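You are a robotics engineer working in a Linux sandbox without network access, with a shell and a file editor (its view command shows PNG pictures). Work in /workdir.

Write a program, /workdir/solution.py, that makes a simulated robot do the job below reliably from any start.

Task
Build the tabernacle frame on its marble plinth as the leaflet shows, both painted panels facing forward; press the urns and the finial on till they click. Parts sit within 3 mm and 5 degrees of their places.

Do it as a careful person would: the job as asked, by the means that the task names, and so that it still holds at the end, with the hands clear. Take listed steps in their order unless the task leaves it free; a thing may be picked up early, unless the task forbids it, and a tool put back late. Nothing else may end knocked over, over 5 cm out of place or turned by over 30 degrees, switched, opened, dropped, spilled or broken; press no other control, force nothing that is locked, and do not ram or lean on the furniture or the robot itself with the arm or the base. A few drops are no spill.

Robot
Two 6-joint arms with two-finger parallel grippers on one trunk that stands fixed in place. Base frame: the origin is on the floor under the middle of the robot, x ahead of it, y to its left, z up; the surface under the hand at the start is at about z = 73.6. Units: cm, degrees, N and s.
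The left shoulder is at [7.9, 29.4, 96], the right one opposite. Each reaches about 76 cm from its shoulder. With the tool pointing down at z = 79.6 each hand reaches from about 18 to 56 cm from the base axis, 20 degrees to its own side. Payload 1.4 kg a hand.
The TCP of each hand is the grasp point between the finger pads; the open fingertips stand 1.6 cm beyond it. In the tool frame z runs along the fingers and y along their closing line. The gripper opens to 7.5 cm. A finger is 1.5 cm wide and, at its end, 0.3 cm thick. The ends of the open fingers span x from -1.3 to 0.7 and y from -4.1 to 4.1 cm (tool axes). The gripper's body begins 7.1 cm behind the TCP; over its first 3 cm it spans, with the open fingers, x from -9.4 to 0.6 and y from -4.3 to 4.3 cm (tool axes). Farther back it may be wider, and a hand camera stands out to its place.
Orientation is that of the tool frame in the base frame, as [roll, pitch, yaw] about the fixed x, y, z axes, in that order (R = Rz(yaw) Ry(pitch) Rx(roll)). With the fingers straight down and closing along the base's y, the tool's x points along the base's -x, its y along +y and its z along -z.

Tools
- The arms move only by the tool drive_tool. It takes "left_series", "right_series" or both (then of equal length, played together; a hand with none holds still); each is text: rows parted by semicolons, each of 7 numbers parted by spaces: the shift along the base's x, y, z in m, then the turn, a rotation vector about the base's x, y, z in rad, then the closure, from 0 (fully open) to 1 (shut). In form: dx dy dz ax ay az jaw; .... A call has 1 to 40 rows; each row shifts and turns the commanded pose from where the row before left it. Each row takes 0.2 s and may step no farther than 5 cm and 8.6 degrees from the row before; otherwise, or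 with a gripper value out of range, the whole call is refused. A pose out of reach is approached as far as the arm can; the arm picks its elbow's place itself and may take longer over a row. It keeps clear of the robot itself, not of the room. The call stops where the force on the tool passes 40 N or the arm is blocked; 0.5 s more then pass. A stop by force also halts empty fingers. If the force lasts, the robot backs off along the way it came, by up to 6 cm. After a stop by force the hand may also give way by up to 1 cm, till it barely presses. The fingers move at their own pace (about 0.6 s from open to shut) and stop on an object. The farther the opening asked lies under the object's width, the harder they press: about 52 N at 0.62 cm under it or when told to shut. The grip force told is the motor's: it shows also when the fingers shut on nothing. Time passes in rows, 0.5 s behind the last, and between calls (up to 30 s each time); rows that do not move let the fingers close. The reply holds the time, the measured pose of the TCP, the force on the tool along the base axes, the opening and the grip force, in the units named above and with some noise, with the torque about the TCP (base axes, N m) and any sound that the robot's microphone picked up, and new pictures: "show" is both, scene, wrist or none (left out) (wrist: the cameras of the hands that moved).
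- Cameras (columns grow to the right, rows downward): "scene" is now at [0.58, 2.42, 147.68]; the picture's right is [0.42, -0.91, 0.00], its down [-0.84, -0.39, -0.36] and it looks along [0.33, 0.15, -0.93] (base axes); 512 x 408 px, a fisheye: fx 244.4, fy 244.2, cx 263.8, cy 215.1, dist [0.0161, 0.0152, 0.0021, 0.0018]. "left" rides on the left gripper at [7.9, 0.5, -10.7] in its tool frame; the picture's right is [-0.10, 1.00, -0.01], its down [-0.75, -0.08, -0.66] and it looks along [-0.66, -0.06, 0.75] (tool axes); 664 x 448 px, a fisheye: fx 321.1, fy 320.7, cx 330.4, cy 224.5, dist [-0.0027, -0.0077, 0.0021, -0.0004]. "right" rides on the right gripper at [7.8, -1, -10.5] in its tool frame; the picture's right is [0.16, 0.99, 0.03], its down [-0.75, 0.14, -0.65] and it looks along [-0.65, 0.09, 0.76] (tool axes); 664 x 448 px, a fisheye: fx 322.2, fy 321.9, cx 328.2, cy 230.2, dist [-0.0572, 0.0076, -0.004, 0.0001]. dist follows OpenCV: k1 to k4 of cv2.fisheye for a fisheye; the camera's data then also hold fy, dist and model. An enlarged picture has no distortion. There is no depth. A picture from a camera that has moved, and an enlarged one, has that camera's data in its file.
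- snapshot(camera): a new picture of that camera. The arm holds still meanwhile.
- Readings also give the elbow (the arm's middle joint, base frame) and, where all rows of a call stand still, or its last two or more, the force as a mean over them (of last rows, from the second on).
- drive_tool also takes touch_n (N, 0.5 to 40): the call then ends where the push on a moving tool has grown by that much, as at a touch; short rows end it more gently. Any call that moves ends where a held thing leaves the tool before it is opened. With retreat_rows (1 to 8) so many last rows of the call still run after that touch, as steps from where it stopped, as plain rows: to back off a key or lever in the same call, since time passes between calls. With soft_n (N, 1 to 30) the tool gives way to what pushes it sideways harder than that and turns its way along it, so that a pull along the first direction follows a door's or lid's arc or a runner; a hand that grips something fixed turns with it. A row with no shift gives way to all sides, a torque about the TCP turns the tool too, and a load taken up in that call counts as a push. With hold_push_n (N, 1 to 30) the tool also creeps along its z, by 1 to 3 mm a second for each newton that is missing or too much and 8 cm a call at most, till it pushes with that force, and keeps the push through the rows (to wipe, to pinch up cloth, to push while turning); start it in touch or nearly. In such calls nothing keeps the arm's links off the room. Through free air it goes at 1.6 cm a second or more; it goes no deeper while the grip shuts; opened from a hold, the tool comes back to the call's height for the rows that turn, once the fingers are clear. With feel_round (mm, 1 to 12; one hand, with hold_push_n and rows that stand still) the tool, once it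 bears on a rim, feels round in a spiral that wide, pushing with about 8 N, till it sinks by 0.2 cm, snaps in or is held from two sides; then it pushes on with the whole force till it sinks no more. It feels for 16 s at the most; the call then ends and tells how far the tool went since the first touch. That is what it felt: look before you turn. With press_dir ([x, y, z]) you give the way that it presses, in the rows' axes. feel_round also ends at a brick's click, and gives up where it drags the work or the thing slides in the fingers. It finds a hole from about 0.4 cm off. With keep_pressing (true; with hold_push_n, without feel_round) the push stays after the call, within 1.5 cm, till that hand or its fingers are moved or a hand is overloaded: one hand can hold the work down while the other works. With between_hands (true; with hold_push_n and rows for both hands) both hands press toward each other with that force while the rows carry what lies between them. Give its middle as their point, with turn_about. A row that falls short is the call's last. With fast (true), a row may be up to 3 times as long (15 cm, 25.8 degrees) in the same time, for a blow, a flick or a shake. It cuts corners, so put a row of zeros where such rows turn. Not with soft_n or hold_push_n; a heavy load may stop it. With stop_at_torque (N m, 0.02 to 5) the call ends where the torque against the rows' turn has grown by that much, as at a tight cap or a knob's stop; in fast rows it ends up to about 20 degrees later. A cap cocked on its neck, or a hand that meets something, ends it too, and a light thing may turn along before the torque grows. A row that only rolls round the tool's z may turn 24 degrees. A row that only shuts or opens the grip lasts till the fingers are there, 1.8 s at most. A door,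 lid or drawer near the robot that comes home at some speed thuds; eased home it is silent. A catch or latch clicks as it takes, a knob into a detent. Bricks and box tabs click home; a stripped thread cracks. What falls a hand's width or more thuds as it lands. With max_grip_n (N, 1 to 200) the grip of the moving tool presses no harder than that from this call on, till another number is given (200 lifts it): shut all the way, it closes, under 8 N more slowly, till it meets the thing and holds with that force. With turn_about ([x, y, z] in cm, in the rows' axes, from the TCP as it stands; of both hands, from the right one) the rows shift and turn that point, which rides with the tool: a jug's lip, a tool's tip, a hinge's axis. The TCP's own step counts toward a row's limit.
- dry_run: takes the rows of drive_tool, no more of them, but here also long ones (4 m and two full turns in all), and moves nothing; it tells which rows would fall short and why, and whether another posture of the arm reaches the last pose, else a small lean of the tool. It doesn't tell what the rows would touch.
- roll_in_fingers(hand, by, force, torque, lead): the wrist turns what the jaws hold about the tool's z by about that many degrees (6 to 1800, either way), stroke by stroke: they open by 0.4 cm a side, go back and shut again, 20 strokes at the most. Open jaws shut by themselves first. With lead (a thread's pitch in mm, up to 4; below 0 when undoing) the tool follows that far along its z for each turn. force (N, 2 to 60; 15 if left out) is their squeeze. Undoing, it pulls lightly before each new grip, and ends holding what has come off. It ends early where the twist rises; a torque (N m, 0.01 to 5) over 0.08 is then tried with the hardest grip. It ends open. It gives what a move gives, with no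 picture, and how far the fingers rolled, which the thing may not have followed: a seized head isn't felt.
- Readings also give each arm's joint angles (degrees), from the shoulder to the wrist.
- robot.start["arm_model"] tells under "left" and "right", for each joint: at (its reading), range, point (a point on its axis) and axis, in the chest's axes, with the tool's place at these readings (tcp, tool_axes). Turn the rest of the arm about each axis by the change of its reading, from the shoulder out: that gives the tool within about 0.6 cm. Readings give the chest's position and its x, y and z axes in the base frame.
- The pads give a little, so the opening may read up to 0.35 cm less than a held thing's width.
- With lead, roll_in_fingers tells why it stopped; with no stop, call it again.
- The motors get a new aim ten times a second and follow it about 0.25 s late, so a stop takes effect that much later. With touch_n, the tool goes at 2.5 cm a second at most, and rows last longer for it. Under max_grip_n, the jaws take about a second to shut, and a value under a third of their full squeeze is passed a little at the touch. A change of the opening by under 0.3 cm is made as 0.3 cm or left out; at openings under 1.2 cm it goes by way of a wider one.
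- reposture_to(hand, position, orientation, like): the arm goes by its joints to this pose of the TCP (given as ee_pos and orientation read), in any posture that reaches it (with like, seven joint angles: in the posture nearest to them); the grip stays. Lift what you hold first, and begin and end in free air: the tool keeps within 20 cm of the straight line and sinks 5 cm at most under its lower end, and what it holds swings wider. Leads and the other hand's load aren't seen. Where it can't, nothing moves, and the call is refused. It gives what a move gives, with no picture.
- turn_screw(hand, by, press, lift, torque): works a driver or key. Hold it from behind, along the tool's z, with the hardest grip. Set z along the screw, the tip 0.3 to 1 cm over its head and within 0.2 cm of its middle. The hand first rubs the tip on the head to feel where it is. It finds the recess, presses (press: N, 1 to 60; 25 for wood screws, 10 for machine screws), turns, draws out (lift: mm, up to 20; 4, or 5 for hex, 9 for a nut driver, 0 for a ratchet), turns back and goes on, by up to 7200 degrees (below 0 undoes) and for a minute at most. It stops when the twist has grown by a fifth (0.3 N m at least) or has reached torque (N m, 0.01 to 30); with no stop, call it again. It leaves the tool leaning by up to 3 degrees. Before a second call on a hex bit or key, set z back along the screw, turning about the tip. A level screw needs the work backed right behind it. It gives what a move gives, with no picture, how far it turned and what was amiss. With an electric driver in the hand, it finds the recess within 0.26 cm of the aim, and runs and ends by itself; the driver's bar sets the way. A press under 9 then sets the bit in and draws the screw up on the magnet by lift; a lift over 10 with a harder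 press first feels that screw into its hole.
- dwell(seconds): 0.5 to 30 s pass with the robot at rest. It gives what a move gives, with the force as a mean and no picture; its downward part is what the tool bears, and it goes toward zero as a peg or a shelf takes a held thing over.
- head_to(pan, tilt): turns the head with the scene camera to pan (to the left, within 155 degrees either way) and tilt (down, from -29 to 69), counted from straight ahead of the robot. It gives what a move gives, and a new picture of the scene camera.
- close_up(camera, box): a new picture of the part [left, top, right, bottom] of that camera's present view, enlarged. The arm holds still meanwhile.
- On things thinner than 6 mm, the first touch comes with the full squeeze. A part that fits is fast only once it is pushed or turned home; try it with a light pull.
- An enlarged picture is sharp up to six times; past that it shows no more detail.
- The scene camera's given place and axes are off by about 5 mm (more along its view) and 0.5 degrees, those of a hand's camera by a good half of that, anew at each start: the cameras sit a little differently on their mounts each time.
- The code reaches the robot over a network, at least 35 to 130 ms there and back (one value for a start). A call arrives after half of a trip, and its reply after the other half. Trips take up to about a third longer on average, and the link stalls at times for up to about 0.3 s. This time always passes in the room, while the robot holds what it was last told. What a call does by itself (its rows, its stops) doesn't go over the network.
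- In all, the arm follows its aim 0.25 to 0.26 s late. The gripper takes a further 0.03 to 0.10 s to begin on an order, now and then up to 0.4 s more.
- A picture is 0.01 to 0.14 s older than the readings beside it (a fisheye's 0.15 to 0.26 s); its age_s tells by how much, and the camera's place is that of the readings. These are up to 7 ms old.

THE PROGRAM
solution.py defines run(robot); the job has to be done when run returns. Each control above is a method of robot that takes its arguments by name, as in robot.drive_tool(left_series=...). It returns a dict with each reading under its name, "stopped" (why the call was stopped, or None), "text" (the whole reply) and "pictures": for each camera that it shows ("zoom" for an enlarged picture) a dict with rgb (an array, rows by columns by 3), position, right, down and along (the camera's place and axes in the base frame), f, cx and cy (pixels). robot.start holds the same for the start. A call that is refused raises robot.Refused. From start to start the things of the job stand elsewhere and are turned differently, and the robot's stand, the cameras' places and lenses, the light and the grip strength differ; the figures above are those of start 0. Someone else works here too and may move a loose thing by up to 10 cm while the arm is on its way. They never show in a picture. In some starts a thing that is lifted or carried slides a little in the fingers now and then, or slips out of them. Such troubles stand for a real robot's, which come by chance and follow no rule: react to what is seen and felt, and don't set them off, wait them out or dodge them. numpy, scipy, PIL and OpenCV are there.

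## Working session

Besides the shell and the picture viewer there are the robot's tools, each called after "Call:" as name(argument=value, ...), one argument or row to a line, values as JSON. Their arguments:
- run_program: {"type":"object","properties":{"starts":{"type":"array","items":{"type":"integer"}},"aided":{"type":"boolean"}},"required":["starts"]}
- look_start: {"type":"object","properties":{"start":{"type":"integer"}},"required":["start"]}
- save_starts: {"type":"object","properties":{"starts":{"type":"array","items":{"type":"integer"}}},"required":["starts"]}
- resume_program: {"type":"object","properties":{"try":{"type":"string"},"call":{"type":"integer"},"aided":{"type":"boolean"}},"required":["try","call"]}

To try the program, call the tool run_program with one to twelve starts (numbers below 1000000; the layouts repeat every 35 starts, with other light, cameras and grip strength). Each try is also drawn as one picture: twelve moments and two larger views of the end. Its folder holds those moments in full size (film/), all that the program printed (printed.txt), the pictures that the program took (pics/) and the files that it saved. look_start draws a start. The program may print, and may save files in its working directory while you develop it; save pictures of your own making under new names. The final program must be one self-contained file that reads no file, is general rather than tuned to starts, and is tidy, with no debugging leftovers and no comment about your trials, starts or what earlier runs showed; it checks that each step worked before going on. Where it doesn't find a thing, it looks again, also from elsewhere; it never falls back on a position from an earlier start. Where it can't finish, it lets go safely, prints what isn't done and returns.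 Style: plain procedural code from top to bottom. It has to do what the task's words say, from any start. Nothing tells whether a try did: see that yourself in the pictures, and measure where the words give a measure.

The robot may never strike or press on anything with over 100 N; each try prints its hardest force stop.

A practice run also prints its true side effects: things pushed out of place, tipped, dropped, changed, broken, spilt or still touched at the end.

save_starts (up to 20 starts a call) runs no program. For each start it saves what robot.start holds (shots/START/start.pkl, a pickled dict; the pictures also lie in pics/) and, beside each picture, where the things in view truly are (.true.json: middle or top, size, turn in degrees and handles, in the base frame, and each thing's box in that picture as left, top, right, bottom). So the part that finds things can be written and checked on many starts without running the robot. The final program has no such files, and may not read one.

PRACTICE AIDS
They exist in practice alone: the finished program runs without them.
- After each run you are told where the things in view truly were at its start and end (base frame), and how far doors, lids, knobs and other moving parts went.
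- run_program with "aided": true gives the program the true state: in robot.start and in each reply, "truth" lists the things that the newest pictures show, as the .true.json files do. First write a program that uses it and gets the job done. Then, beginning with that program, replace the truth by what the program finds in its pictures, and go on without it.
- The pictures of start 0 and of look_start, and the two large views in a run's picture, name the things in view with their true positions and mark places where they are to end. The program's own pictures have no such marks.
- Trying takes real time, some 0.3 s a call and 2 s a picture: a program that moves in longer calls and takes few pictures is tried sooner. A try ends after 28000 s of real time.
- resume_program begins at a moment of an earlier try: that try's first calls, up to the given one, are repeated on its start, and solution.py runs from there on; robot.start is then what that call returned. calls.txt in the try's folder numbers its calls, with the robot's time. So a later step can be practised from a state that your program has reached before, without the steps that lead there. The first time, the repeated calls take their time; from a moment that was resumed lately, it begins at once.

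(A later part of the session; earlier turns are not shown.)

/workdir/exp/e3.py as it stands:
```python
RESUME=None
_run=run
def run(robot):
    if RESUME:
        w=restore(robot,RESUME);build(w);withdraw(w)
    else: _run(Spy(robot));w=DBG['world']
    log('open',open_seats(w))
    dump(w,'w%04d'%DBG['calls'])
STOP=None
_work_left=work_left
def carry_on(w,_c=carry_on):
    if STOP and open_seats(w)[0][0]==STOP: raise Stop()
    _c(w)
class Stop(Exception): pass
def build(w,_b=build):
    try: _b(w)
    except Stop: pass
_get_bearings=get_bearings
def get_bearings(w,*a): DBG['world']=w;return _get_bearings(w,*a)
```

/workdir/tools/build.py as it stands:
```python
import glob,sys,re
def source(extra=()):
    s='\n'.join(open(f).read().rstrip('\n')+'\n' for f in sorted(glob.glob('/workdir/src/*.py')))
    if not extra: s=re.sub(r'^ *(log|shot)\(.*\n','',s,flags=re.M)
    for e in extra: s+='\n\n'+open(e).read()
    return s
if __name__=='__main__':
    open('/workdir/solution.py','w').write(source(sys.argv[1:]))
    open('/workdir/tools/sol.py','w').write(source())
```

```bash
cd /workdir; cp solution.py dev_048.py; python tools/build.py >/dev/null; cp solution.py good_048.py; python tools/sum.py 048 | cut -c1-520
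```

```text
048_start115: {12 miss } apron/l pedes/l~ pedes/l {105 miss } pedes/l sill/l +base/r base/l base/rp
   [235 Setback: the grip on the base no longer suits its seat](243 m0.82 s0.4) {262 miss } base/l colum/l colum/l lands/r capit/l capit/r friez/l(450 m0.98 s0.3) corni/lp pedim/lp +finia/r finia/l <581 snap> P15 +urn/l urn/l <641 snap> P15 urn/r~ <685 snap> P18 {700 miss }
   [700 The frame is built.] 
  END 700 1601s open []
048_start116: {12 miss capital} {50 miss capital} {52 miss } apron/l* pedes/l pedes/l sill/l base/l base/r colum/l colum/l lands/l +capit/r capit/l +capit/r capit/l friez/l corni/l pedim/l finia/r <567 snap> P18 +urn/l urn/l <631 snap> P15 urn/l <676 snap> P15 {691 miss }
   [691 The frame is built.] 
  END 691 1521s open []
048_start121: {12 miss } +capit/l +apron/l apron/l pedes/r(135 m0.96 s0.4)
   [136 Setback: the right arm cannot reach that far] {161 miss } pedes/l pedes/r sill/l base/l base/r {295 miss } base/r colum/r colum/r lands/r capit/l capit/r friez/l(486 m0.93 s0.5) corni/l pedim/l(556 m0.97 s0.5)~ finia/r <612 snap> P18 urn/l <663 snap> P15 urn/r <712 snap> P18 {727 miss }
   [727 The frame is built.] 
  END 727 1601s open []
048_start123: {12 miss capital} {48 miss capital} {50 miss } +finia/l apron/l pedes/l pedes/r sill/l base/l base/r colum/l colum/r lands/r capit/l capit/r friez/l corni/l pedim/l finia/l <528 snap> P18 urn/r <571 snap> P12 urn/r <619 snap> P21 {634 miss }
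   [634 The frame is built.] 
  END 634 1407s open []
048_start124: {12 miss plinth} {50 miss plinth} {52 miss plinth} {55 miss plinth} {58 miss plinth} {61 miss } apron/l pedes/r {96 miss } pedes/r~*~*~*~ pedes/r sill/l base/r base/r colum/r**~ colum/r lands/r* capit/l capit/r friez/l
   [484 Setback: the left arm was stopped in row 5 (left hand): the held thing left the tool; the commanded pose is] {499 miss } friez/r corni/l*~* pedim/l finia/r <674 snap> P15 urn/l <718 snap> P12 urn/r <767 snap> P18 {782 miss }
   [782 The frame is built.] 
  END 782 1673s open []
048_start126: {12 miss } +apron/l apron/r pedes/l pedes/r(136 m0.94 s1.0) sill/l base/l(202 m0.92 s0.4) base/rp
   [225 Setback: the fingers missed the base] {241 miss } +lands/r base/r colum/r colum/r lands/r************
   [470 Setback: the landscape does not go onto its seat] {495 miss } lands/l(512 m0.98 s0.3) capit/r {528 miss } capit/r capit/r friez/l corni/l pedim/l finia/r(719 m0.65 s0.0)*(724 m0.68 s0.0)** <751 snap> P18 +urn/r urn/l <827 snap> P12 urn/r** <886 snap> P21 {901 miss }
   [901 The frame is built.] 
  END 901 2051s open []
048_start133: {12 miss urn} {49 miss urn} {51 miss } apron/l pedes/l pedes/r sill/l base/l base/r colum/l colum/r lands/r~*~ capit/l capit/r~ friez/l corni/lp pedim/lp(488 m0.98 s0.3)*** finia/l(548 m0.90 s0.3)*** <590 snap> P12 +urn/r urn/l <655 snap> P12 +urn/r urn/r <724 snap> P15 {739 miss }
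   [739 The frame is built.] 
  END 739 1706s open []
```

```bash
cd /workdir && cat src/80_plan.py
```

```text
# ---------------------------------------------------------------- choosing grips

# The leaflet's steps after the plinth: kind, place along the plinth, height of its foot,
# and how far it slides down onto its seat.
STEPS = [[('apron', 0, 1.4, 0.6)], [('pedestal', end * SPAN, 2, 1.2) for end in ENDS], [('sill', 0, 5, 2)],
         [('base', end * SPAN, 6.2, 0.8) for end in ENDS], [('column', end * SPAN, 7.8, 0.9) for end in ENDS],
         [('landscape', 0, 5.4, 0.8)], [('capital', end * SPAN, 17, 2.5) for end in ENDS], [('frieze', 0, 18.6, 0.9)],
         [('cornice', 0, 20.8, 1.9)], [('pediment', 0, 21.8, 0.8)],
         [('finial', 0, 25.4, 0.9)], [('urn', end * URN_SPAN, 21.8, 0.9) for end in ENDS]]

# A capital is let go this far up its peg, as the landscape leaves the fingers no room lower down.
SLIDE = {'capital': 1.1}

ONE_WAY, TWO_WAYS, FOUR_WAYS, ALL_ROUND = ([yaw * Z for yaw in range(0, 360, step)] for step in (360, 180, 90, 30))

# Where the fingers can pinch each kind: x, z, the height of the face below, the width,
# the turns of the closing line from y, and how much less that pinch is liked.
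PINCHES = {
    'apron': [(x, 2.5, 0, 0.8, TWO_WAYS, abs(x) / 3) for x in (0, -3.8, 3.8)],
    'landscape': [(x, z, 0, 1, TWO_WAYS, abs(x) / 3) for x in (0, -3.8, 3.8) for z in (11.7, 8)]
    + [(end * 4.3, 12.1, 0, 1, TWO_WAYS, 4) for end in ENDS],
    'sill': [(x, 0.6, 0, 5.2, TWO_WAYS if x else ONE_WAY, x / 2) for x in (0, 4, 8)],
    'cornice': [(x, 0.55, 0, 5.6, TWO_WAYS if x else ONE_WAY, x / 2) for x in (0, 4, 8)]
    + [(TENON_SPAN, 1.45, 1, 0.8, FOUR_WAYS, 10)],
    'frieze': [(x, 1.2, 0, 3.8, TWO_WAYS if x else ONE_WAY, x / 2) for x in (0, 3.5, 7)]
    + [(URN_SPAN, 3.1, 2.2, 0.8, ALL_ROUND, 20)],
    'pediment': [(0, 1.9, 0, 2.4, ONE_WAY, 0), (3, 1.3, 0, 2.4, TWO_WAYS, 1), (5.4, 0.6, 0, 2.4, TWO_WAYS, 20),
                 (0, 4.05, 3.6, 0.8, ALL_ROUND[:6], 12)],
    'column': [(0, z, 0, 2.12 - 0.03 * z, ONE_WAY, abs(z - 6) / 4) for z in (8, 6, 3.5)],
    'pedestal': [(0, 1.9, 0, 3.8, ONE_WAY, 0)]
    + [(0, z, 3, 0.8, [yaw * Z for yaw in range(0, 90, 15)], cost) for z, cost in ((3.9, 5), (4.35, 12), (4.72, 14))],
    'capital': [(0, 1.2, 0, 3, ONE_WAY, 0)],
    'base': [(0, 0.7, 0.12, 3.04, ONE_WAY, 0), (0, 2.05, 1.6, 0.8, ONE_WAY, 8)],
    'urn': [(0, 2.2, 0, 2.38, ONE_WAY, 0), (0, 1.75, -9, 3.5, [90 * X, -90 * X], 8)],
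    'finial': [(0, 1.4, 0, 2, ONE_WAY, 0), (0, 1.48, -9, 2.97, [90 * X, -90 * X], 8)],
}
PANELS, PRESSED = ('apron', 'landscape'), ('urn', 'finial')

# Some parts can be taken askew in steps of these turns; they right themselves between the pads.
SLANTS = {'apron': [4.5 * X, 2 * Z], 'landscape': [3 * X, 2 * Z], 'capital': [7 * Z],
          'pedestal': [7 * Z, 11 * X], 'base': [5.5 * X], 'pediment': [7 * Z], 'urn': [7 * X], 'finial': [7 * X]}
RACK_PLAY = {'apron': 8, 'landscape': 4}

# A fingertip would catch in the sill's slot.
SLOT = bulk(((-5.1, 5.1), (-0.45, 0.45), (0, 1.7)))
BACK_OFF, LIFT = 4.5, 3.5
HARDEST_PUSH = 30


def opening_for(width):
    return np.clip(1.15 * width + 1.1, 2.8, FULL_OPENING)


def grips(kind, form, scale, eye):
    """Tool poses in a part's frame, with their widths and costs; a column seen end on would not show its lean."""
    found, part = [], {'shape': form, 'pose': np.eye(4)}
    for x, z, ledge, width, spins, cost in PINCHES[kind]:
        shallow = z - ledge < 1
        slopes = np.union1d(range(-180, 180, 10 if FOLDS[kind] else 5), [-58, -55, -45, 45, 55, 58])
        slopes = [-35, 0, 35] if ledge < 0 else slopes[np.abs(slopes) <= (60 if ledge > 0.5 else 180)]
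        for spin, slope, short in itertools.product(spins, slopes, [1.25] if shallow else [0, 0.7, 1.25]):
            tool = shift([x * scale, 0, z * scale]) @ turn(spin) @ turn(slope * Y) @ DOWN @ shift(-short * Z)
            finger = placed_balls(tool, FINGER)
            too_low = max(ledge * scale + 0.15 - (finger[:, 2] - finger[:, 3]).min(), 0) if abs(slope) <= 50 else 0
            if too_low < 0.45 and gaps(placed_balls(tool, PALM), [part], 1).min() > 0.3:
                end_on = 12 * np.exp(-(angle(tool[:3, :3] @ eye, Z) / 17) ** 2) * (kind == 'column')
                insecure = (short + too_low - 0.6 * shallow) ** 2
                found.append((shift(too_low * Z) @ tool, width * scale, cost + end_on + insecure))
    return [np.array(column) for column in zip(*found)]


def symmetries(kind):
    return hinge(0 * Z, 2, np.arange(0, 360, 360 / (FOLDS[kind] or 24)))


def approaches(tools):
    """The poses that a tool passes just before and after it grips or lets go."""
    return np.stack([tools, shift(LIFT / 2 * Z) @ tools, shift(LIFT * Z) @ tools,
                     tools @ shift(-BACK_OFF / 2 * Z), tools @ shift(-BACK_OFF * Z)], -3)


def tool_costs(arm, tools, opening, things, floor):
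    """How awkward these tool poses are for an arm to grip or let go in; infinite where it cannot."""
    costs = np.full(len(tools), np.inf)
    hand = hand_balls(arm, opening)
    above_floor = (tools[:, 2, :3] @ hand[:, :3].T + tools[:, 2, 3:] - 1.2 * hand[:, 3]).min(1) > floor
    usable = np.flatnonzero(above_floor & (tools[:, 2, 2] < 0.2) & (np.abs(tools[:, 2, 1]) < 0.6))
    usable = usable[joints_for(arm, tools[usable])[1] > 2]
    joints, room = joints_for(arm, approaches(tools[usable]))
    room = np.minimum(room, 2 * wrist_reach(arm, joints) - 13).min(1)
    usable, joints, room = usable[room > 2], joints[room > 2], room[room > 2]
    if len(usable):
        balls = arm_balls(arm, joints.reshape(-1, 6), opening)
        apart, margins = arm_gaps(arm, balls, things, 1.8), np.clip(0.25 * balls[:, 3:, 3], 0.1, 0.6)
        least, spare = (gap.reshape(len(usable), -1).min(1) for gap in (apart - margins / 2, apart - margins))
        sight, bend = tools[usable, :3, :3] @ -arm['mount'][:3, 3], joints[..., 2].min(1) - arm['crook']
        tight = np.where(least > 0, 2.5 * np.maximum(1.2 - spare, 0) ** 2 + 40 * np.maximum(-spare, 0), np.inf)
        strained = 16 * np.exp(-room / 4) + (np.maximum(30 - bend, 0) / 8) ** 2 + (joints[:, 0, 4] / 50 - 1.8) ** 2
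        tilted = angle(sight, -Z) / 90 + (angle(tools[usable, :3, 2], -Z) / 55) ** 2 + 6 * np.abs(tools[usable, 2, 1])
        costs[usable] = tight + strained + tilted + 15 * np.maximum(unit(sight)[:, 2], 0)
    return costs


def bites(part, tools):
    """For grips on a panel, how far off its middle the pads would meet it, and the cost of holding it askew."""
    x, y, z, _ = np.moveaxis(placed_balls(tools, FINGER * [1, 0, 1, 0]), -1, 0)
    (wide, _, high), leans = part['shape']['size'], np.arange(-16, 17, 2)
    met, depths = (np.abs(x) < wide / 2 + 0.2) & (z < high + 0.2), y + np.multiply.outer(np.radians(leans), z)
    depths = np.where(met, depths, depths[..., :1])
    spreads, upright = np.ptp(depths, axis=2), depths[len(leans) // 2]
    wedged = spreads[np.abs(leans) <= RACK_PLAY[part['kind']]].min(0) - spreads.min(0)
    cost = (60 * spreads.min(0) + 100 * wedged) * (1 + np.abs(tools[:, 0, 3]) ** 2 / 6)
    return (upright.min(1) + upright.max(1)) / 2, cost


def straddles(form, tools, widths):
    """Whether the open fingers pass a shape on both sides."""
    apart = []
    for side in ENDS:
        balls = placed_balls(tools, FINGER * [1, side, 1, 1])
        balls[..., :3] += side * opening_for(widths)[:, None, None] / 2 * tools[:, None, :3, 1]
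        apart.append(gaps(balls, [{'shape': form, 'pose': np.eye(4)}], 0.1).min(1))
    return np.minimum(*apart) > 0.05


def grip_table(world, part, at, choices, slants=(), offsets=(0,)):
    """For each arm and each of the grips, its cost on a part in this pose, and the tool pose that has it."""
    upright, widths, _ = choices
    spins, variants = hinge(0 * Z, 2, heading(upright[:, :3, 1] + 1e-6 * Y) - 90), []
    for offset, *counts in itertools.product(offsets, *(range(-6 // len(slants), 6 // len(slants) + 1) for _ in slants)):
        askew = spins @ turn(counts @ np.reshape(slants, (-1, 3))) @ inverse(spins) @ upright
        askew[:, :3, 3] = upright[:, :3, 3]
        off_middle, cost = bites(part, askew) if slants and part['kind'] in PANELS else (0 * widths, 0 * widths)
        askew[:, :3, 3] += offset * askew[:, :3, 1] - np.outer(off_middle, Y)
        cost += sum(2 * abs(k) + k * k for k in counts) + 10 * abs(offset)
        if any(counts):
            cost[~straddles(part['shape'], askew, widths)] = np.inf
        variants += [(at @ turned_round @ askew, cost) for turned_round in symmetries(part['kind'])]
    tools, extra = map(np.array, zip(*variants))
    mat = world['mat']
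    floor = min(mat['pose'][2, 3], moved(at, part['shape']['corners'])[:, 2].min())
    things = obstacles(world, part, world['table'], mat if floor > mat['pose'][2, 3] - 0.1 else None)
    things += [dict(sill, shape=SLOT) for sill in frame_parts(world) if sill['kind'] == 'sill']
    costs = np.array([extra, extra])
    for (side, arm), width in itertools.product(enumerate(world['arms']), set(widths.round(1))):
        some = widths.round(1) == width
        batches = np.array_split(tools[:, some].reshape(-1, 4, 4), len(tools) * some.sum() // 4000 + 1)
        found = [tool_costs(arm, batch, opening_for(width), things, floor) for batch in batches]
        costs[side][:, some] += np.concatenate(found).reshape(len(tools), -1)
    return costs.min(1), tools[costs.argmin(1), np.arange(len(widths))]


def free_places(world, part, count, rests, shunned=()):
    """Poses in which a part can lie on the mat with room around it; those between the arms come first."""
    form, mat = part['shape'], world['mat']
    spots = moved(mat['pose'], world['scale'] * np.mgrid[-46:47:2, -22:8:2, 0:1].reshape(3, -1).T)
    half = np.where(form['size'] == form['size'].max(), form['size'] / 2 - 1, 0)
    for rest in rests:
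        folds = FOLDS[part['kind']] if abs(turn(rest)[2, 2]) > 0.99 else 1
        for yaw in np.arange(0, 360 / folds, 30) if folds else [0]:
            axes = (turn(yaw * Z) @ turn(rest))[:3, :3]
            balls = table((spots[:, None] + np.linspace(-half, half, 7) @ axes.T * [1, 1, 0]).reshape(-1, 3) + Z, 2)
            room = np.minimum(gaps(balls, without(blockers(world), part, mat), 6), -beyond_mat(world, balls[:, :3]).max(1))
            room = np.minimum(room, gaps(balls, shunned, 20) - 10).reshape(len(spots), -1).min(1)
            worth = np.where(room > 2, room - 0.4 * cdist(spots, [arm['foot'] for arm in world['arms']]).max(1), -np.inf)
            for _ in range(count):
                if np.isfinite(worth.max()):
                    spot = spots[worth.argmax()]
                    worth[length(spots - spot) < 13] = -np.inf
                    yield settled(world, form, axes, spot)


def pick_table(world, part):
    """The grip table of a part where it lies. Only in a tight spot is it taken off centre, or a panel askew."""
    kind, slants = part['kind'], SLANTS.get(part['kind'], [])
    easy = grip_table(world, part, part['pose'], world['grips'][kind], [] if kind in PANELS else slants[:1])
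    if easy[0].min() < 6:
        return easy
    offsets = [0] if kind in ('apron', 'pedestal') else [-0.4, 0, 0.4]
    return grip_table(world, part, part['pose'], world['grips'][kind], slants, offsets)


def grudges(world, tools):
    """Added costs for tool poses like those that went wrong."""
    costs = np.zeros(tools.shape[:-2])
    for failed in world['failures']:
        apart = (tools - failed)[..., :3, :] / [0.5, 0.5, 0.5, 3]
        costs += 8 * np.exp(-(apart ** 2).sum((-2, -1)))
    return costs


def plan_move(world, part, goals):
    """The cheapest way to bring a part to one of the goals, by way of the mat if need be: its first carry."""
    choices = world['grips'][part['kind']]
    places = [part['pose'], *goals]
    tables = [pick_table(world, part)] + [grip_table(world, part, at, choices) for at in goals]
    if not goals or np.isinf(tables[0][0]).all() or all(np.isinf(costs).all() for costs, _ in tables[1:]):
        return None
    for count, rests, enough in ((0, [], 18), (2, [0 * X], 30), (5, RESTS[part['kind']], np.inf)):
        for at in free_places(world, part, count, rests):
            places.append(at)
            tables.append(grip_table(world, part, at, choices))
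        costs = np.array([costs + grudges(world, tools) + choices[2] / 2 + 3 for costs, tools in tables])
        carries = np.array([(row + costs).min((1, 2)) for row in costs])
        total, after, _ = dijkstra(np.where(np.isfinite(carries), carries, 0), indices=range(1, len(goals) + 1),
                                   return_predecessors=True, min_only=True)
        if total[0] < enough:
            both = costs[0] + costs[after[0]]
            side, grip = np.unravel_index(both.argmin(), both.shape)
            return {'part': part, 'cost': total[0], 'arm': world['arms'][side], 'width': choices[1][grip],
                    'tool': tables[0][1][side, grip], 'grip': choices[0][grip], 'final': after[0] <= len(goals),
                    'place': tables[after[0]][1][side, grip] @ inverse(choices[0][grip])}
    return None


def loose_parts(world, kind=None):
    return [part for part in world['parts'] if 'seat' not in part and kind in (None, part['kind'])]


def plan_aside(world, part, shunned):
    """A carry that takes a part well away from some things."""
    move = plan_move(world, part, list(free_places(world, part, 4, RESTS[part['kind']][:1], shunned)))
    return move and dict(move, final=False)


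def plan_clearing(world, part, goals, depth=2):
    """A carry that takes away a neighbour that keeps the hands from a part or from its goal."""
    ends = [dict(part, pose=at) for at in (part['pose'], *goals)]
    near = [other for other in without(loose_parts(world), part)
            if gaps(table(middle_of(other), other['shape']['radius']), ends, 13) < 12]
    for group in itertools.chain(*(itertools.combinations(near, count) for count in (1, 2, 3))):
        cleared = dict(world, parts=without(world['parts'], *group))
        tables = [pick_table(cleared, part)] + [grip_table(cleared, part, at, world['grips'][part['kind']]) for at in goals]
        if all(np.isfinite(costs).any() for costs, _ in tables):
            for other in group:
                move = plan_aside(world, other, ends + [the_plinth(world)]) or plan_aside(world, other, ends)
                move = move or (depth > 1 and plan_clearing(world, other, [], depth - 1))
                if move:
                    return move
    return None


def plan_rescue(world):
    """A carry that takes a part from where the rising frame would keep the hands from it."""
    plinth, seats = the_plinth(world), open_seats(world)
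    for part in loose_parts(world):
        if not part.get('free'):
            earlier = seats[:max(k for k, seat in enumerate(seats) if seat[0] == part['kind'])]
            frame = [{'shape': world['shapes'][seat[0]], 'pose': seat_pose(world, seat)} for seat in earlier]
            now, then = (pick_table(dict(world, parts=frame_parts(world) + more), part)[0].min() for more in ([], frame))
            part['free'] = not then > now + 1
            move = then > now + 6 and plan_aside(world, part, [plinth])
            if move:
                return move
    return None


def plan_step(world, seat):
    """The next carry toward filling a seat."""
    parts, goal = loose_parts(world, seat[0]), shift(SLIDE.get(seat[0], 0) * Z) @ seat_pose(world, seat)
    for plan in (plan_move, plan_clearing):
        moves = list(filter(None, (plan(world, part, [goal]) for part in parts)))
        if moves:
            return min(moves, key=lambda move: move['cost'])
    raise Setback('no hand can bring the %s to its seat' % seat[0])


def plan_press(world, part):
    """The arm and the tool pose in which the joints bend least under a push on a seated part."""
    tools, widths, _ = world['grips'][part['kind']]
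    lowest = (placed_balls(tools, FINGER) @ [0, 0, 1, -1]).min(1)
    tools = tools[(widths == widths[0]) & (lowest > 0.65) & (lowest < 1.4)]
    tools = np.vstack(part['pose'] @ symmetries(part['kind'])[:, None] @ tools)
    options = []
    for arm in world['arms']:
        joints = joints_for(arm, tools)[0]
        lead = HARDEST_PUSH * overdrive(arm, joints, part['pose'][:3, 3])
        beyond = np.maximum(joints + lead - arm['limits'][:, 1] + 2, 0).max(1)
        costs = tool_costs(arm, tools, opening_for(widths[0]), obstacles(world, part), 0)
        costs += np.abs(lead[:, 3:]).max(1) / 2 + beyond + grudges(world, tools)
        options.append((-costs.min(), arm, tools[costs.argmin()], widths[0]))
    if np.isinf(best(options)[0]):
        raise Setback('no hand can press the %s' % part['kind'])
    return best(options)[1:]
```

```bash
cd /workdir && cat src/85_skill.py
```

```text
# ---------------------------------------------------------------- picking and placing

SHUT = 0.3
LIGHT_GRIP, FULL_GRIP = {'apron': 3, 'landscape': 5}, 200
FAIR_LIKENESS, GOOD_LIKENESS = 0.35, 0.5

# Where to try a part on its seat: how far along the line of sight, where the camera is least sure, and across it.
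TRIES = [(0, 0), (0.16, 0), (0, 0.15), (-0.16, 0), (0, -0.15), (0.32, 0), (0.16, 0.16), (0.16, -0.16), (-0.32, 0),
         (-0.16, 0.16), (-0.16, -0.16), (0, 0.3), (0, -0.3)]
LOW_ENOUGH = {'capital': 0.7, 'urn': 0.4, 'finial': 0.4}


def fingers(arm):
    return [{'shape': FINGER_SHAPES[side], 'pose': tool_pose(arm) @ shift(side * (arm['width'] / 2 + 0.12) * Y)}
            for side in ENDS]


def see_held(world, arm, view, guesses=()):
    """Find how the part sits in the fingers, and how well its edges fit; the less expected a pose, the better it must fit."""
    part, tool, camera, mount = arm['held'], tool_pose(arm), view['camera'], true_mount(arm)
    things = blockers(world) + fingers(arm)
    views = [dict(view, balls=without_fingers(view['balls']))] + glance(world, part, things)

    def refit(expected, handicap, slip=np.eye(4)):
        part['pose'], camera['pose'] = tool @ slip @ expected, tool @ mount
        sliding = [freedom([part], tool[:3, 3], [0.2, 0.1, 0.2], [1, 3, 1], tool[:3, :3])] if handicap else []
        fit(views, [part], things, [camera_freedom(view, part)] + sliding, CLOSE_FIT)
        change = mount @ inverse(camera['pose']) @ part['pose'] @ inverse(expected)
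        handicap += min(length(change[:3, 3]) / 10 + length(turn_between(np.eye(4), change)) / 120, 0.18)
        score = likeness(world, views, part, without(things, part)) - handicap
        return score, agreement(views, [part], things)[0], part['pose'], camera['pose']

    tried = [refit(part['in_hand'], 0), refit(part['in_hand'], 0.03)]
    tried += [refit(guess, 0.03 if k else -0.07) for k, guess in enumerate(guesses)]
    if best(tried)[1] < 0.75:
        slips = [shift([x, 0, z]) @ turn(tilt * Y) for x in (-0.7, 0, 0.7) for z in (-0.6, 0, 0.6, 1.2)
                 for tilt in (-12, 0, 12)] + [turn(end * tilt) for end in ENDS for tilt in (12 * X, 12 * Z, 26 * Y)]
        tried += [refit(part['in_hand'], 0.12 / len(views), slip) for slip in slips]
    _, matched, part['pose'], camera['pose'] = best(tried)
    part['in_hand'] = mount @ inverse(camera['pose']) @ part['pose']
    trim_to(arm, camera)
    log('  views', [np.array(agreement([v], [part], things)) for v in views], np.array([t[0] for t in tried[:6]]), len(tried))
    shot(views, world['parts'], part['kind'])
    if arm['width'] < SHUT:
        raise Setback('the %s has slipped out' % part['kind'])
    return matched


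def draw_up(world, arm):
    """Pull upward harder and harder, swaying to and fro, till a panel is out of its rack."""
    start, joints = tool_pose(arm), arm['joints']
    up, across = (overdrive(arm, joints, start[:3, 3], way) for way in (Z, start[:3, 1] * [1, 1, 0]))
    for count, newtons in enumerate(np.arange(1.5, 9, 0.5)):
        lead = newtons * up + max(newtons - 3.5, 0) * np.outer([0, 0.22, 0.3, 0.3], (-1) ** count * across)
        drive(world, arm, link_poses(arm, joints + lead)[-1], touching=True)
        log('    draw', newtons, (tool_pose(arm) - start)[:3, 3], arm['width'])
        if (tool_pose(arm) - start)[2, 3] > 2.7:
            return
    put_back(world, arm, start)


def put_back(world, arm, tool):
    kind = arm['held']['kind']
    glide(world, arm, tool, 0.8)
    home_in(world, arm, tool, 0.4)
    let_go(world, arm)
    raise Setback('the %s did not come along' % kind)


def close_on(world, arm, part, grip, width):
    """Shut the fingers; gives the part's likely poses in them, from squared up by the pads to as askew as it stood.

    A panel that is taken askew is drawn from its rack under a light grip, as a hard one would wedge it there.
    """
    in_hand = max(inverse(tool_pose(arm)) @ part['pose'] @ symmetries(part['kind']), key=lambda at: np.trace(at @ grip))
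    askew = in_hand @ grip
    slant = angle(askew[:3, 1], Y)
    gently = slant > 2.5 and part['kind'] in PANELS
    if slant > 2.5:
        set_opening(world, arm, 0, max_grip_n=LIGHT_GRIP.get(part['kind'], 10))
    set_opening(world, arm, 0, max_grip_n=LIGHT_GRIP[part['kind']] if gently else FULL_GRIP)
    if not -0.45 < arm['width'] + 0.15 - width < 0.45 + slant / 12:
        raise Setback('the fingers missed the %s' % part['kind'])
    guesses = [shift(-askew[1, 3] * Y) @ turn(share * np.degrees(np.cross(askew[:3, 1], Y))) @ in_hand
               for share in np.linspace(1, 0, int(slant / 5) + 1)]
    part['in_hand'], arm['held'], arm['pressed'] = guesses[0], part, part if part['kind'] in PRESSED else None
    carry_along(arm)
    if gently:
        draw_up(world, arm)
    return guesses


def pick_up(world, move):
    """Take a part and lift it; tells whether things still lay as the move was planned for."""
    part, arm, count = move['part'], move['arm'], len(world['parts'])
    approach = inverse(part['pose']) @ move['tool']
    arm['opening'] = opening_for(move['width'])
    travel_to(world, arm, move['tool'] @ shift(-BACK_OFF * Z))
    view = look(world, arm)
    if not still_there(world, view, part):
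        forget(world, part)
    forget_gone(world, view, [other for other in without(loose_parts(world), part)
                              if length(middle_of(other) - eye_of(view)) < 30])
    if world['ghosts']:
        find_parts(world, view)
        if len(world['parts']) < count:
            raise Setback('a part is not where it was')
        world['ghosts'] = []
        return False
    home_in(world, arm, part['pose'] @ approach @ shift(-BACK_OFF * Z), 0.5)
    home_in(world, arm, part['pose'] @ approach @ shift(-0.4 * Z), 0.4)
    still_there(world, look(world, arm), part)
    home_in(world, arm, part['pose'] @ approach, 0.15)
    take(world, arm, part, move['grip'], move['width'])
    return True


def take(world, arm, part, grip, width):
    """Grip a part and lift it, and see that it has come along and how it sits in the fingers."""
    stood, height, racked = part['pose'], middle_of(part)[2], part['kind'] in PANELS
    guesses = close_on(world, arm, part, grip, width)
    lift(world, arm, height + LIFT - middle_of(part)[2])
    set_opening(world, arm, 0, max_grip_n=FULL_GRIP)
    view = look(world, arm)
    see_held(world, arm, view, guesses + [inverse(tool_pose(arm)) @ stood] * racked)
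    if racked and middle_of(part)[2] < height + 1.7:
        put_back(world, arm, shift((height - middle_of(part)[2]) * Z) @ tool_pose(arm))


def lift(world, arm, height):
    """Raise the held part; where it does not come along, leave it."""
    start = tool_pose(arm)
    targets = np.array([shift(height * Z + back * unit(arm['foot'] - start[:3, 3])) @ start for back in (0, 0.5, 1, 2, 3)])
    try:
        home_in(world, arm, targets[np.minimum(joints_for(arm, targets)[1], 0).argmax()], 0.8)
    except Setback:
        if arm['width'] > SHUT and (tool_pose(arm) - start)[2, 3] < 1:
            let_go(world, arm)
        raise


def lower(world, arm, goal, depth):
    """Let the held part straight down, shaking it where it catches; gives the height at which it stays."""
    part = arm['held']
    height = (part['pose'] - goal)[2, 3]
    tool, lowest = shift(-height * Z) @ tool_pose(arm), 0 if part['kind'] in SLIDE else -0.4
    for _ in range(8):
        aim, before = max(min(height, depth) - 0.8, lowest), min(height, depth - 0.2)
        glide(world, arm, shift(aim * Z) @ tool, 0.4, touching=True)
        log('    low %.2f'%aim, (part['pose'] - goal)[:3, 3], turn_between(goal, part['pose']).round(1), arm['force'].round())
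        if max(aim + 0.35, 0.2) < (part['pose'] - goal)[2, 3] < depth - 0.15 + 0.3 * (part['kind'] in ('pedestal', 'base')):
            wiggle(world, arm, shift(aim * Z) @ tool)
            log('    wig     ', (part['pose'] - goal)[:3, 3], turn_between(goal, part['pose']).round(1), arm['force'].round())
        height = (part['pose'] - goal)[2, 3]
        if aim == lowest or not (0.27 if part['kind'] in PRESSED else 0.14) < height < before - 0.15:
            break
    return height


def let_go(world, arm):
    """Open a little for the part to settle, then further; a tilted hand rises as it draws back."""
    glide(world, arm, tool_pose(arm))
    arm['held'] = None
    for opening in (arm['width'] + 0.65, opening_for(arm['width'])):
        set_opening(world, arm, opening, max_grip_n=FULL_GRIP)
    tool = tool_pose(arm)
    way = [tool @ shift(min(1.5 * back, 1.3) * tool[2, 0] * X - back * Z) for back in np.linspace(0, BACK_OFF, 10)]
    last = len(way) - 1 - np.minimum(joints_for(arm, np.array(way[::-1]))[1], -1).argmax()
    drive(world, arm, readings_for(arm, way[:last] + [way[last]] * 3))


def touch_down(world, arm, most):
    """Go on downward till the held part is borne, and let go."""
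    tool = tool_pose(arm)
    for depth in np.arange(0.9, most, 0.4):
        glide(world, arm, shift(-depth * Z) @ tool, 0.4, touching=True)
        if (tool - tool_pose(arm))[2, 3] < 0.95 * depth - 0.2:
            break
    let_go(world, arm)


def set_down(world, arm, place):
    """Put the held part on the mat."""
    part = arm['held']
    travel_to(world, arm, shift(LIFT * Z) @ place @ inverse(part['in_hand']))
    doubt = 0.6 if see_held(world, arm, look(world, arm)) > 0.55 else 3
    home_in(world, arm, shift(doubt * Z) @ place @ inverse(part['in_hand']), 0.3)
    touch_down(world, arm, doubt + 2)
    part['pose'] = settled(world, part['shape'], place[:3, :3], middle_of(part))
    if not still_there(world, look(world, arm, [part]), part):
        raise Setback('the %s did not stay where it was put' % part['kind'])


def insert(world, arm, on_plinth, depth, lead_in):
    """Line the held part up over its seat and let it down; where it meets the rim, try a little aside."""
    part, plinth = arm['held'], the_plinth(world)
    anchor = plinth['pose']

    def tool_for(offset):
        return shift(offset) @ plinth['pose'] @ on_plinth @ inverse(part['in_hand'])

    def check_grip():
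        joints, room = joints_for(arm, approaches(tool_for(0 * Z))[:4])
        apart = arm_gaps(arm, arm_balls(arm, joints, arm['width']), obstacles(world, part), 1)
        if room.min() < -1 or apart.min() < -0.3:
            raise Setback('the grip on the %s no longer suits its seat' % part['kind'])

    def see_both():
        move_along(frame_parts(world), anchor @ inverse(plinth['pose']))
        view = look(world, arm)
        if see_held(world, arm, view) < 0.5:
            raise Setback('the %s has turned in the fingers' % part['kind'])
        if not see_frame(world, view, screens(world, arm)):
            raise Setback('the frame is not where it was')
        check_grip()

    check_grip()
    travel_to(world, arm, tool_for(LIFT * Z + lead_in))
    see_both()
    anchor = plinth['pose']
    swoop(world, arm, tool_for((depth + 0.9) * Z + lead_in / 2), lead_in)
    see_both()
    sight = heading((part['pose'] - tool_pose(arm) @ arm['mount'])[:3, 3])
    inward = 0.08 * unit(arm['foot'] - part['pose'][:3, 3]) * (part['kind'] == 'pedestal')
    for count, (along, across) in enumerate(TRIES):
        aside = inward + moved(turn(sight * Z), [along + 0.08 * (part['kind'] in PRESSED), across, 0])
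        hover = aside + (depth + 0.45) * Z
        for share in (1, 0.7, 0.5, 0.5):
            swoop(world, arm, between(tool_pose(arm), tool_for(hover), [share])[0], lead_in)
            see_both()
            goal = plinth['pose'] @ on_plinth
            miss = (part['pose'] - goal)[:3, 3] - hover
            log('    hov', aside, miss, turn_between(goal, part['pose']).round(1), 'sight %.0f' % sight)
            if length(miss[:2]) + abs(turn_between(goal, part['pose'])[2]) * part['shape']['size'][0] / 200 < 0.1:
                break
        low_enough = max(LOW_ENOUGH.get(part['kind'], 0.27), min(0.27 + 0.1 * count, depth - 0.35, 0.6))
        if lower(world, arm, goal, depth) < low_enough or part.get('clicked'):
            return
        glide(world, arm, tool_for(hover), 0.5, touching=True)
    raise Setback('the %s does not go onto its seat' % part['kind'])


def seating(world, hand_views, part, home, seat):
    """How well the pictures show a part that was let go, and whether it then sits on its seat, not perched or leaning."""
    part['pose'], things, tried = home, blockers(world), []
    scene_views = glance(world, part, things)
    if agreement(hand_views + scene_views, [part], things)[1] < 5 * part['shape']['radius']:
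        return FAIR_LIKENESS, True
    rise, lean = seat[3] * world['scale'], np.degrees(min(seat[3] / part['shape']['size'][0], 0.25))
    faults = [shift(height * Z) @ turn(tilt * Y) for height, tilt in ((rise, 0), (rise / 2, lean), (rise / 2, -lean))]
    faults += [turn(end * 9 * X) for end in ENDS if part['kind'] == 'landscape']
    for faulty, offset in enumerate([np.eye(4)] + faults):
        part['pose'], views = home @ offset, [dict(view, camera=dict(view['camera'])) for view in hand_views]
        free = freedom([part], part['pose'][:3, 3], *((0.3, 6) if faulty else ([0.06, 0.06, 0.04], 1)))
        fit(views + scene_views, [part], things, [free, *map(camera_freedom, views)], CLOSE_FIT[not faulty:])
        score = likeness(world, views + scene_views, part, without(things, part))
        tried.append((score - 0.2 * bool(faulty), part['pose']))
    score, part['pose'] = best(tried)
    log('   seen', np.array([t[0] for t in tried]), middle_of(part) - middle_of(dict(part, pose=home)), turn_between(home, part['pose']), len(hand_views), len(scene_views))
    shot(hand_views + scene_views, world['parts'], 'after')
    astray = length(middle_of(part) - moved(home, part['shape']['middle']))
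    return score, astray < 0.4 and angle(part['pose'][:3, 2], Z) < 5


def seat_part(world, arm, place, seat):
    part, plinth = arm['held'], the_plinth(world)
    on_plinth, slide = inverse(plinth['pose']) @ place, SLIDE.get(part['kind'], 0)
    clear_of_apron = 0.7 * np.sign(seat[1]) * plinth['pose'][:3, 0] * (part['kind'] == 'pedestal')
    try:
        insert(world, arm, on_plinth, seat[3] * world['scale'] - slide, clear_of_apron)
    except Setback as why:
        if arm['width'] > SHUT or length((part['pose'] - place)[:3, 3]) > LIFT + 1:
            glide(world, arm, shift(clear_of_apron) @ tool_pose(arm))
            raise
        print('Over its seat:', why)
    let_go(world, arm)
    home = shift(-slide * Z) @ plinth['pose'] @ on_plinth
    score, seated = seating(world, [look(world, arm, [part])], part, home, seat)
    if score < GOOD_LIKENESS or not seated:
        park(world, arm)
        score, seated = seating(world, [], part, home, seat)
    if score < FAIR_LIKENESS or not seated:
        raise Setback('the %s does not sit on its seat' % part['kind'])
    part['pose'], part['seat'] = home, seat


def press_home(world, part):
    """Grip a seated part and push it straight down, harder and harder till it clicks."""
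    part['presses'] = part.get('presses', 0) + 1
    arm, tool, width = plan_press(world, part)
    grip, arm['opening'] = inverse(part['pose']) @ tool, opening_for(width)
    park(world, other_arm(world, arm))
    world['failures'].append(tool)
    travel_to(world, arm, tool @ shift(-BACK_OFF * Z))
    if not see_frame(world, look(world, arm), blockers(world)):
        raise Setback('the frame is not where it was')
    home = part['pose']
    home_in(world, arm, home @ grip, 0.15)
    close_on(world, arm, part, grip, width)
    tool = tool_pose(arm)

    def push(newtons, sunk, touching):
        joints = solve_joints(arm, readings_for(arm, [shift(-depth * Z) @ tool for depth in sunk]))[0]
        lead = np.array(newtons)[:, None] * overdrive(arm, joints, home[:3, 3])
        drive(world, arm, link_poses(arm, joints + lead)[-1], touching)

    try:
        for force in range(6, HARDEST_PUSH + 1, 3):
            push([force - 2, force - 1, force, force, force], [(tool - tool_pose(arm))[2, 3]], True)
            log('    press', force, (part['pose'] - home)[:3, 3], turn_between(tool, tool_pose(arm)).round(1), arm['force'].round(1))
            if part.get('clicked'):
                break
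        push(np.linspace(force, 0.5, 10), np.linspace((tool - tool_pose(arm))[2, 3], 0.1, 10), False)
    finally:
        arm['held'], part['pose'] = None, home
    let_go(world, arm)
    if not part.get('clicked'):
        raise Setback('the %s has not clicked on' % part['kind'])
    world['failures'].pop()


def put_away(world, arm):
    """Put the held part down wherever its present grip allows."""
    part, side = arm['held'], int(arm is world['arms'][1])
    grip = [inverse(part['in_hand'])[None], np.array([arm['width']]), None]
    hanging = turn_between(np.eye(4), DOWN @ part['in_hand'])
    for rest in RESTS[part['kind']] + [hanging]:
        tables = [grip_table(world, part, shift(0.5 * Z) @ at, grip) for at in free_places(world, part, 5, [rest])]
        worth, tool = best([(-np.inf, None)] + [(-costs[side, 0] - grudges(world, tools[side, 0]), tools[side, 0])
                                                for costs, tools in tables])
        if np.isfinite(worth):
            world['failures'].append(tool)
            set_down(world, arm, shift(-0.5 * Z) @ tool @ part['in_hand'])
            world['failures'].pop()
            return
    raise Setback('there is no room to put the %s down' % part['kind'])
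```

```bash
cd /workdir && python tools/build.py exp/dbg.py exp/e3.py && cmp solution.py dev_048.py && echo same
```

```text
same
```

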